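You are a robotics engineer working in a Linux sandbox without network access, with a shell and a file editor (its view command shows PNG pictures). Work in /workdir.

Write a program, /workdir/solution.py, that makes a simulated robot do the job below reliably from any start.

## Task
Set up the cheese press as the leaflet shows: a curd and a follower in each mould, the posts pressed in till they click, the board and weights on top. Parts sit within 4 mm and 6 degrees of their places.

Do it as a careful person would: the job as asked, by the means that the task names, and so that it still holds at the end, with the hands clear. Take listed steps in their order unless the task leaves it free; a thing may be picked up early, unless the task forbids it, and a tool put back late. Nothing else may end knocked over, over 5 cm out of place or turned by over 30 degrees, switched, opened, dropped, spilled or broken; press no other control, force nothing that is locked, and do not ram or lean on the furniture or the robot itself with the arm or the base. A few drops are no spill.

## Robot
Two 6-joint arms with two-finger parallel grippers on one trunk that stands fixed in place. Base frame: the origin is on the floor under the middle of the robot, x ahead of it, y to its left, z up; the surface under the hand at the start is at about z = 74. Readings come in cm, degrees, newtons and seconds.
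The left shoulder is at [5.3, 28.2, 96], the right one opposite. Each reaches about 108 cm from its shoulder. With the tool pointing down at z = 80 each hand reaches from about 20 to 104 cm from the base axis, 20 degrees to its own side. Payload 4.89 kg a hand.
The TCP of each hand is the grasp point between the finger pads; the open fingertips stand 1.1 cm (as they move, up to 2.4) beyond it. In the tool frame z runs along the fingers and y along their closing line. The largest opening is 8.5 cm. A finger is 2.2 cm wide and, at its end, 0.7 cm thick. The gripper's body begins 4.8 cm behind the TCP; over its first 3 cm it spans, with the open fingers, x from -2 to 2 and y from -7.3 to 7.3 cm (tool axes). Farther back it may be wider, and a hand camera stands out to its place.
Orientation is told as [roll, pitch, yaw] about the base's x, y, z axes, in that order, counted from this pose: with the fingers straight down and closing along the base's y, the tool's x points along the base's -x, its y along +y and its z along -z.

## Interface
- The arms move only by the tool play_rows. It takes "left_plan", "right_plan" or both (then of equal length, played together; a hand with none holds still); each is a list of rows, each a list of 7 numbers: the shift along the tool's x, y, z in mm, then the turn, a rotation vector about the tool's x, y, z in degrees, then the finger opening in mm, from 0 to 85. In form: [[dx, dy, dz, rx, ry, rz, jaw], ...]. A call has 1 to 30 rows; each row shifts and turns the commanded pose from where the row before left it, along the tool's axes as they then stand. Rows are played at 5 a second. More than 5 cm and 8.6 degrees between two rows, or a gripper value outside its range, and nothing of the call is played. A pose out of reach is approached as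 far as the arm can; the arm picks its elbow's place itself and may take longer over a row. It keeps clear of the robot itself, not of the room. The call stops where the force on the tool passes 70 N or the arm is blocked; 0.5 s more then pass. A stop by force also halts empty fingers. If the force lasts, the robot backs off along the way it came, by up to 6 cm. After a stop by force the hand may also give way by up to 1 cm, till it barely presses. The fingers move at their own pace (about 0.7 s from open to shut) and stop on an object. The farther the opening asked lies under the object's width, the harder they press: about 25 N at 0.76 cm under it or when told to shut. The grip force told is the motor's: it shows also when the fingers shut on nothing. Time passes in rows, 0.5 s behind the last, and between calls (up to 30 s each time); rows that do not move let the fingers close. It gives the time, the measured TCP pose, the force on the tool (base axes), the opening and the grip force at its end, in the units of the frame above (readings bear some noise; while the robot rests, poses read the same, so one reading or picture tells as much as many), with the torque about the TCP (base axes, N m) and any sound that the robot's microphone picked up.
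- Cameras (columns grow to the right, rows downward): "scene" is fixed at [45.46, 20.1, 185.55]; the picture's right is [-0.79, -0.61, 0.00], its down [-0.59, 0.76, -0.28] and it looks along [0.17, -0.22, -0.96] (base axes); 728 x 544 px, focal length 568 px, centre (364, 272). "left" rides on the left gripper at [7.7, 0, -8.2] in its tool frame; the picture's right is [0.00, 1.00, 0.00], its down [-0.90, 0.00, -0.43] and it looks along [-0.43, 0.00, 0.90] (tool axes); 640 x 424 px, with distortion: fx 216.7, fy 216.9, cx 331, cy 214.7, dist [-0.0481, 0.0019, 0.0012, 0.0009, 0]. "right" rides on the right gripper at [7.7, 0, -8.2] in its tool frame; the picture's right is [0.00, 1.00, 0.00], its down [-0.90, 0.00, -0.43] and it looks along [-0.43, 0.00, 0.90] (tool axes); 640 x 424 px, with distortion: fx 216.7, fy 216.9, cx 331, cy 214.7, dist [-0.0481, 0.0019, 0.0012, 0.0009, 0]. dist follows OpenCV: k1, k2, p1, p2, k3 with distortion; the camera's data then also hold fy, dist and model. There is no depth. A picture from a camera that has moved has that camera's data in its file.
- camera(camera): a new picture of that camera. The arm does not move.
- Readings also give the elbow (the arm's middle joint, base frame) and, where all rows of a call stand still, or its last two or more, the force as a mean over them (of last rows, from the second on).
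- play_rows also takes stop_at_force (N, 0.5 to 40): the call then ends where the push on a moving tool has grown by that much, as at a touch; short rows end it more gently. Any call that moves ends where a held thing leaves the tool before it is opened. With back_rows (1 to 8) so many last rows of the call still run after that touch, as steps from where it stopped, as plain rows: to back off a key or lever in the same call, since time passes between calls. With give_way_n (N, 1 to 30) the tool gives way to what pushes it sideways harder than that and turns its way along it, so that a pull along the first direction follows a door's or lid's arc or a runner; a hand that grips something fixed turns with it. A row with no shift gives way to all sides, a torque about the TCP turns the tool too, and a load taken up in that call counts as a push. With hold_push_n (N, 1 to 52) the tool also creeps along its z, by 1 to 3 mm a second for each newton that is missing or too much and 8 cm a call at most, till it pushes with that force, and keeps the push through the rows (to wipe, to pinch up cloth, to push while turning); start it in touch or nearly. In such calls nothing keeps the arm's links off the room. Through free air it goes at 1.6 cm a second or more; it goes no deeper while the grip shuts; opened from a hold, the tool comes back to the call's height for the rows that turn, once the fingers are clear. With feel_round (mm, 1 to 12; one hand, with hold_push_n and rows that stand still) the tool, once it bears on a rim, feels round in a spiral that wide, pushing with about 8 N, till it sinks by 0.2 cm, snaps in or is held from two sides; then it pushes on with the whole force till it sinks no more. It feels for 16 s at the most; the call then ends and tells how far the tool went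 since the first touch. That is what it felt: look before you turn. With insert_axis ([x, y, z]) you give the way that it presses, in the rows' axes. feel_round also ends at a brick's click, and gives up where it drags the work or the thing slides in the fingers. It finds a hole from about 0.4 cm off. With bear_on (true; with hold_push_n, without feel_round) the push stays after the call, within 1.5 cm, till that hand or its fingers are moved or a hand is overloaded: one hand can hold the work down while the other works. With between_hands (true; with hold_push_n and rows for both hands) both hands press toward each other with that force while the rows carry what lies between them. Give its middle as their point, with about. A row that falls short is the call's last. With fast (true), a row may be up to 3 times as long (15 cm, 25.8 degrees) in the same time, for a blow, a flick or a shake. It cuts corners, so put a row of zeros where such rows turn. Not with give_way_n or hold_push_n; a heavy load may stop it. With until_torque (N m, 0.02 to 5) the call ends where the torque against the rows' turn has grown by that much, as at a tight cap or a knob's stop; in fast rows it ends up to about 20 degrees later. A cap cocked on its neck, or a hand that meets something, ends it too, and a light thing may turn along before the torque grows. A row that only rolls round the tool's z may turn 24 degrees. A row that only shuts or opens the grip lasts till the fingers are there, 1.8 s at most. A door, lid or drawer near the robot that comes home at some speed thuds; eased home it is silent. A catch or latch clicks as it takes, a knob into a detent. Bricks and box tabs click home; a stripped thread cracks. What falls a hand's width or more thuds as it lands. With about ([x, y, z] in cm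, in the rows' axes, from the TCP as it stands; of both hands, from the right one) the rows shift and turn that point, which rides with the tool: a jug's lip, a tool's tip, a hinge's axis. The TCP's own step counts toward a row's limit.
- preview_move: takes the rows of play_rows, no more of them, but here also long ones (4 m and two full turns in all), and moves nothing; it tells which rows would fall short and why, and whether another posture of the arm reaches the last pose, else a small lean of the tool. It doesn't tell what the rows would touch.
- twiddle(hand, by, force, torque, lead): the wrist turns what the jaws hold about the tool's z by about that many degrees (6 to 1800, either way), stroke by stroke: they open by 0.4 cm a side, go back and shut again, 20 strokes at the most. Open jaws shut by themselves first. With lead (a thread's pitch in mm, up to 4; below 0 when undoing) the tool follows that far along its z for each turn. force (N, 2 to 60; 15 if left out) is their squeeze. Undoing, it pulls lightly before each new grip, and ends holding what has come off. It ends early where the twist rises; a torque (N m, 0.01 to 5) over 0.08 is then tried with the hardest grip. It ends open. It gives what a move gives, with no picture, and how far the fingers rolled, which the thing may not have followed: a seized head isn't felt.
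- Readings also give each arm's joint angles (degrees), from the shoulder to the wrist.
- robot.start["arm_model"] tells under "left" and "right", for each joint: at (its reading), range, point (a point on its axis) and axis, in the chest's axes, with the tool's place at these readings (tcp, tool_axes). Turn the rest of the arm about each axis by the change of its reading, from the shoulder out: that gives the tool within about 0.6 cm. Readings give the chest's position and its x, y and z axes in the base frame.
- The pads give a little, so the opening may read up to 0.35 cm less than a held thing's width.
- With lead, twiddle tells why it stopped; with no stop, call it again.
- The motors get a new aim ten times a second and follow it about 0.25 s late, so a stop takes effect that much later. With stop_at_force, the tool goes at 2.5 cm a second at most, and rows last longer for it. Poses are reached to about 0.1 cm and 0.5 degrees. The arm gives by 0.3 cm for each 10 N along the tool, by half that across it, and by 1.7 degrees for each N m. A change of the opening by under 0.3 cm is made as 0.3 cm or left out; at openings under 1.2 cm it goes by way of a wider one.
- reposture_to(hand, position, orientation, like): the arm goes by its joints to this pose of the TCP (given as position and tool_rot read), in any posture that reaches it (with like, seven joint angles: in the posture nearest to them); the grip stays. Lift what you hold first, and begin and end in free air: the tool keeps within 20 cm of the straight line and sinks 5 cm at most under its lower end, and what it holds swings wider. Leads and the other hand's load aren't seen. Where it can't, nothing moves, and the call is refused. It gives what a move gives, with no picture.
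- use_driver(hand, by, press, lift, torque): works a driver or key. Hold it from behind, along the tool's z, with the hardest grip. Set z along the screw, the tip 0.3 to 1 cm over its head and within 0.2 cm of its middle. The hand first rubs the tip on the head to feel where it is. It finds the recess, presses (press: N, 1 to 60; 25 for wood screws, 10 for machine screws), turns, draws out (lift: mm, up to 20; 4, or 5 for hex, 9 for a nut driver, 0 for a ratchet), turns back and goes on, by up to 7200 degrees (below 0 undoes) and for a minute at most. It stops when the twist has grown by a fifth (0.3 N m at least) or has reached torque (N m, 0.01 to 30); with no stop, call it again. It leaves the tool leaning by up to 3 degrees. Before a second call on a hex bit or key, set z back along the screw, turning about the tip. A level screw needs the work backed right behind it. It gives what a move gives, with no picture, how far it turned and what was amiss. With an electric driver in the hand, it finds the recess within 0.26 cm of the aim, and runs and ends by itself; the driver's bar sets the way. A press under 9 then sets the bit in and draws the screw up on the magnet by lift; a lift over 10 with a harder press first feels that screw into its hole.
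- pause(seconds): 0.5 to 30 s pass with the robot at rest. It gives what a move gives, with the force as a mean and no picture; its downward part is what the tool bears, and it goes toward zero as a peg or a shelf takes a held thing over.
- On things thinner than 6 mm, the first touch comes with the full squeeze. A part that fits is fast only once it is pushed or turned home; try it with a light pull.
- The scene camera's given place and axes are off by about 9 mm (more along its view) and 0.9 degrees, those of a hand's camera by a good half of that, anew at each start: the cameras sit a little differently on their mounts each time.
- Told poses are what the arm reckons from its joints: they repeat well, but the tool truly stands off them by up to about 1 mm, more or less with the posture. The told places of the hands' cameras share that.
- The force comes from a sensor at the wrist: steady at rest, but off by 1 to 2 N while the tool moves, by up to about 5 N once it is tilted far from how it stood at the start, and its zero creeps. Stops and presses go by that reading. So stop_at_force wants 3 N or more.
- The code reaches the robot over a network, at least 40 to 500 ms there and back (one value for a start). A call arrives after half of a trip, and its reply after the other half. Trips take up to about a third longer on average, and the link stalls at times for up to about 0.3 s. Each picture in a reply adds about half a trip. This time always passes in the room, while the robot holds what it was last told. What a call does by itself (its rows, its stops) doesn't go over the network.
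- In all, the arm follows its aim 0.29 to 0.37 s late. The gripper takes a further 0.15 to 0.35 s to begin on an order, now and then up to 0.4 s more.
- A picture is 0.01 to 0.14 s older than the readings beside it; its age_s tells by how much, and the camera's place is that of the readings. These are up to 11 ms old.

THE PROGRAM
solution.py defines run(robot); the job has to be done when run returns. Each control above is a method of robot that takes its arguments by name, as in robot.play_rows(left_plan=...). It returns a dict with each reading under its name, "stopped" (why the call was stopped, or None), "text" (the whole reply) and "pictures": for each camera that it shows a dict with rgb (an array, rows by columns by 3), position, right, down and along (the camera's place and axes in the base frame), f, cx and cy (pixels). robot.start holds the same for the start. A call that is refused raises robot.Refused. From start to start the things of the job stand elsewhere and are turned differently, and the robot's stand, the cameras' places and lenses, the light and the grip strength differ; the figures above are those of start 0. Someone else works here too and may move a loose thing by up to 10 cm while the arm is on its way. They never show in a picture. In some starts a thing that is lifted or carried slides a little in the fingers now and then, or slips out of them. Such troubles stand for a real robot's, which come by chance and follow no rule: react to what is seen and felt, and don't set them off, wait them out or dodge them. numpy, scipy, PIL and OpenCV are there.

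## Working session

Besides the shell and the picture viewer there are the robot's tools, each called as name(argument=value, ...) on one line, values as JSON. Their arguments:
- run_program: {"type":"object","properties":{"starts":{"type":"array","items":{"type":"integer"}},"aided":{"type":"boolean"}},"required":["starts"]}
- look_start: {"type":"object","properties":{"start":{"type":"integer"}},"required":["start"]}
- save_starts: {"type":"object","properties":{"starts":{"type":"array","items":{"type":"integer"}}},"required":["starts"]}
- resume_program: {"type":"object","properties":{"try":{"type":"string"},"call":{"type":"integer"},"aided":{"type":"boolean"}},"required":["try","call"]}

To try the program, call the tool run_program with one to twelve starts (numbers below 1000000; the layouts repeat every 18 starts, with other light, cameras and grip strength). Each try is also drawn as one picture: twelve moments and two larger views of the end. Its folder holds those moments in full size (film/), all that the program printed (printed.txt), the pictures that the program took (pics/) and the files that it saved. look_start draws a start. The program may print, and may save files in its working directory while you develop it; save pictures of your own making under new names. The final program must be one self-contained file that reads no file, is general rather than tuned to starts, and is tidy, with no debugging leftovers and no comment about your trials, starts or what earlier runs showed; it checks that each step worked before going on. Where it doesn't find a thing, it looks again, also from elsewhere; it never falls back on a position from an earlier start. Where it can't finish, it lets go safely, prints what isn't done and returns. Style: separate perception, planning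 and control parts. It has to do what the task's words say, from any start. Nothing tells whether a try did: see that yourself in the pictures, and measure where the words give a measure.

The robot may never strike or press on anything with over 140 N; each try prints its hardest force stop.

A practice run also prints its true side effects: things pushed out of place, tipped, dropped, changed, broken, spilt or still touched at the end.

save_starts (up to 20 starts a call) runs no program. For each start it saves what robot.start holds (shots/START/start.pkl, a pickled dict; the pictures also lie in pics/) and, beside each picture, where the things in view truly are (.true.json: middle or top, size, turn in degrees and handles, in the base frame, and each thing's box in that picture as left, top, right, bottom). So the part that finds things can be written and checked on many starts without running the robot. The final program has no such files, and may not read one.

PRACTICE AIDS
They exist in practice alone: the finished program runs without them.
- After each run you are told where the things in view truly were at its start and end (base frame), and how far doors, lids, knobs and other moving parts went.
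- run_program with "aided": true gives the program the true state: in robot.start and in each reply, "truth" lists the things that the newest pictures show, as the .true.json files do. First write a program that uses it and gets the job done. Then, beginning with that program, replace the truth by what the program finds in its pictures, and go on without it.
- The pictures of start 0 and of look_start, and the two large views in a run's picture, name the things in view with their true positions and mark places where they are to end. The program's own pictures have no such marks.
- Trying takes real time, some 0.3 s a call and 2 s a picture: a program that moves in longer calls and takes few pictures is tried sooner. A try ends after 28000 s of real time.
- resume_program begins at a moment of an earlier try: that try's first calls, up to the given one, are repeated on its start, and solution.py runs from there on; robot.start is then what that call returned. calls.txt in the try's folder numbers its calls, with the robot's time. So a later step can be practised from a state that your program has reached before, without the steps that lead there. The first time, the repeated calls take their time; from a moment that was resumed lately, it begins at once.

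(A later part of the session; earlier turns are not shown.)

```bash
cd /workdir; ls runs/002_start0 runs/002_start0/*/ | head -120; head -c 7000 runs/002_start0/printed.txt | tail -c 4200; cat runs/002_start0/calls.txt | head; cat > dev/show.py <<'E'
import pickle,sys,glob,numpy as np,cv2
from PIL import Image
out=sys.argv[1]; fs=sys.argv[2:]
ims=[]
for f in fs:
    im=pickle.load(open(f,'rb'))['pic']['rgb'].copy()
    im=cv2.resize(im,(960,636),interpolation=cv2.INTER_CUBIC)
    cv2.putText(im,f.split('/')[-1],(5,20),0,.7,(255,0,255),2); ims.append(im)
if len(ims)%2: ims.append(ims[0]*0)
Image.fromarray(np.vstack([np.hstack(ims[i:i+2]) for i in range(0,len(ims),2)])).save(out)
E
D=$(dirname $(find runs/002_start0 -name '00_base_hi.pkl')); python3 dev/show.py pics/a.png $D/0[0-5]*.pkl;  python3 dev/show.py pics/b.png $D/0[6-9]*.pkl $D/1[01]*.pkl; python3 dev/show.py pics/c.png $D/1[2-7]*.pkl; python3 dev/show.py pics/d.png $D/1[89]*.pkl $D/2*.pkl
```

```text
runs/002_start0:
00_base_hi.pkl
01_base_lo.pkl
02_base_lo2.pkl
03_base_hole.pkl
04_leaf1.pkl
05_leaf2.pkl
06_pan_hi.pkl
07_pan_lo.pkl
08_pan_lo2.pkl
09_pan_side.pkl
10_pan_side2.pkl
11_mould.pkl
12_mould2.pkl
13_foll.pkl
14_foll2.pkl
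15_curd.pkl
16_board.pkl
17_board2.pkl
18_weight.pkl
19_posts.pkl
20_posts2.pkl
21_scene.pkl
calls.txt
film
film.png
pics
printed.txt
solution.py

runs/002_start0/film/:
00_0s.png
01_7s.png
02_14s.png
03_19s.png
04_26s.png
05_31s.png
06_37s.png
07_42s.png
08_48s.png
09_55s.png
10_60s.png
11_60s.png

runs/002_start0/pics/:
000_left.json
000_left.png
000_right.json
000_right.png
000_scene.json
000_scene.png
002_right.json
002_right.png
004_right.json
004_right.png
007_right.json
007_right.png
009_right.json
009_right.png
013_right.json
013_right.png
015_right.json
015_right.png
017_right.json
017_right.png
020_right.json
020_right.png
022_right.json
022_right.png
025_right.json
025_right.png
027_right.json
027_right.png
031_right.json
031_right.png
033_right.json
033_right.png
036_right.json
036_right.png
038_right.json
038_right.png
040_right.json
040_right.png
044_left.json
044_left.png
047_left.json
047_left.png
049_left.json
049_left.png
051_left.json
051_left.png
055_left.json
055_left.png
057_scene.json
057_scene.png
0.6, 0.0, 55.4, 96.0, 90.0, 15.9]
right_elbow: [32.39, -33.69, 128.31]
right joints allow a turn about the tool's z of: [160.0, -190.0]
chest position: [0.0, -0.01, 96.0]
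chest axes: [[1.0, 0.0, 0.0], [0.0, 1.0, 0.0], [0.0, 0.0, 1.0]]
dict_keys(['stopped', 'text', 't', 'left_position', 'left_tool_rot', 'left_contact_force', 'left_ft_torque', 'left_gripper_width', 'left_grasp_force', 'left_joint angles', 'left_elbow', 'right_position', 'right_tool_rot', 'right_contact_force', 'right_ft_torque', 'right_gripper_width', 'right_grasp_force', 'right_joint angles', 'right_elbow', "right joints allow a turn about the tool's z of", 'chest position', 'chest axes', 'truth', 'pictures'])
taken
dict_keys(['stopped', 'text', 'taken', 'truth', 'pictures'])
right go [80.  -8.4 84. ] [0, 0, 0] -> [79.93 -8.38 84.02] [0.0, 0.0, 0.0] [-0.1 -0.1  0.4] 8.53 [15.0, 52.0, 0.0, 58.8, 110.8, 90.0, 15.0] 4.5 []
right go [80.  -8.4 84. ] [0, 25, 0] -> [79.94 -8.41 84.01] [0.0, 24.8, 0.0] [ 0.1  0.6 -0.2] 8.53 [13.3, 78.7, 0.0, 2.9, 57.4, 84.5, 12.1] 6.6 []
right go [ 74.  -18.4  80. ] [0, 0, 0] -> [ 74.08 -18.26  79.97] [-0.2, 0.3, 0.0] [0.2 0.  0.3] 8.53 [8.6, 43.2, 0.0, 82.4, 125.3, 90.2, 8.6] 9.5 []
right go [ 74.  -18.4  92. ] [0, 0, 0] -> [ 73.98 -18.45  91.99] [0.1, -0.1, 0.0] [ 0.   0.2 -0.4] 8.53 [8.3, 34.8, 0.0, 77.1, 112.1, 89.9, 8.4] 11.1 []
right go [ 88 -14  92] [0, -45, 0] -> [ 88.03 -14.12  92.07] [-0.1, -44.9, 0.0] [-0.3  0.2  0.3] 8.53 [12.3, 46.2, 0.0, 80.2, 170.6, 98.8, 8.8] 14.0 []
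right go [88 -3 95] [0, -45, 0] -> [87.94 -2.96 94.99] [-0.2, -44.8, 0.0] [-0.2 -0.2  0.4] 8.53 [20.9, 49.8, 0.0, 67.7, 160.3, 104.8, 15.2] 15.6 []
right go [ 84 -34  92] [0, 0, 0] -> [ 84.19 -33.91  91.75] [0.3, -0.2, 0.2] [ 0.   0.2 -0.2] 8.53 [-4.0, 44.2, 0.0, 61.4, 105.8, 89.7, -4.2] 19.0 []
right go [ 86.  -34.2  80. ] [0, 0, 0] -> [ 86.04 -34.25  80.01] [0.0, -0.2, 0.2] [ 0.3 -0.1  0.2] 8.53 [-4.1, 53.2, 0.0, 63.0, 116.4, 90.0, -4.2] 20.6 []
right go [ 86.  -34.2  82. ] [0, 25, 0] -> [ 85.9  -34.14  81.99] [-0.1, 25.0, -0.2] [ 0.7  0.5 -0.9] 8.53 [-3.5, 76.1, 0.0, 11.1, 62.3, 91.5, -3.0] 22.5 []
right go [ 84.  -34.2  81. ] [0, 0, 90] -> [ 84.04 -34.23  81.05] [0.1, 0.1, 90.0] [ 0.2  0.2 -0.1] 8.53 [-4.1, 50.0, 0.0, 67.5, 117.4, 90.1, -94.1] 25.9 []
right go [ 84 -42  80] [0, -30, 90] -> [ 84.03 -42.05  79.97] [-0.1, -30.1, 90.2] [-0.1 -0.3  0.8] 8.53 [-18.7, 52.6, 0.0, 66.6, 108.7, 61.6, -111.5] 27.8 []
right go [ 84 -34  92] [0, 0, 0] -> [ 84.03 -33.97  92.  ] [0.0, 0.1, -0.4] [ 0.  -0.2 -0.3] 8.53 [-4.0, 44.0, 0.0, 61.3, 105.3, 90.0, -3.6] 31.2 []
right go [ 74.  -31.7  84. ] [0, 0, 0] -> [ 74.   -31.76  83.96] [0.1, 0.0, 0.3] [0.1 0.1 0.2] 8.53 [-2.7, 36.2, 0.0, 88.2, 124.3, 89.9, -2.9] 32.5 []
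right go [ 65.  -31.7  84. ] [0, -20, 0] -> [ 64.95 -31.68  84.01] [0.0, -20.0, -0.2] [ 0.1 -0.2  0.3] 8.53 [-3.4, 23.9, 0.0, 119.5, 163.4, 88.9, -3.0] 34.2 []
right go [ 66 -49  83] [0, -20, 0] -> [ 66.03 -48.9   83.07] [0.0, -19.8, -0.2] [-0.2  0.   0.4] 8.53 [-22.4, 25.2, 0.0, 118.9, 162.6, 82.7, -21.0] 36.9 []
right go [ 51.  -48.7  80. ] [0, -40, 0] -> [ 51.02 -48.74  80.  ] [0.3, -40.1, -0.2] [ 0.4 -0.1  0.7] 8.53 [-39.4, 31.9, 0.0, 153.6, 218.5, 65.6, -32.1] 38.8 []
right go [ 46 -25  81] [0, -40, 0] -> [ 45.96 -25.05  80.78] [-0.3, -40.0, 0.3] [ 0.3 -0.4  0.5] 8.53 [8.0, 32.2, 0.0, 153.4, 225.3, 95.2, 5.9] 41.9 []
right go [ 50 -40 100] [0, 0, 0] -> [ 49.91 -40.11 100.13] [0.1, 0.0, 0.4] [0.1 0.2 0. ] 8.53 [-15.3, -6.5, 0.0, 117.2, 110.7, 89.9, -15.7] 44.3 []
left go [68 21 84] [0, 0, 0] -> [68.02 21.   83.99] [0.0, 0.1, 0.0] [0.6 0.5 0.1] 8.53 [6.9, 32.6, 0.0, 94.5, 126.9, 90.0, 6.9] 46.1 []
left go [53 21 81] [0, -40, 0] -> [52.93 21.03 81.02] [-0.2, -40.2, 0.2] [ 1.4  2.7 -0.2] 8.53 [12.9, 32.0, 0.0, 140.8, 212.3, 98.1, 10.0] 48.4 []
left go [60.  19.5 80. ] [0, 0, 0] -> [60.03 19.44 79.97] [0.2, 0.0, 0.0] [-0.2  0.7  0.2] 8.53 [9.5, 29.1, 0.0, 108.6, 137.6, 90.2, 9.6] 50.6 []
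left go [70 20 86] [0, -45, 0] -> [70.03 20.01 86.  ] [-0.1, -45.0, -0.1] [ 1.3  3.1 -1.2] 8.53 [10.0, 35.2, 0.0, 116.8, 196.6, 96.9, 7.1] 53.1 []
left go [ 70  20 100] [0, 0, 0] -> [ 70.02  20.08 100.  ] [-0.2, 0.2, 0.0] [0.4 0.3 0.1] 8.53 [7.4, 25.8, 0.0, 79.1, 104.71 2.6 s play_rows
2 2.8 s camera
3 4.5 s play_rows
4 4.6 s camera
5 6.6 s play_rows
6 6.8 s camera
7 9.5 s play_rows
8 9.7 s camera
9 11.1 s play_rows
10 14.0 s play_rows
```

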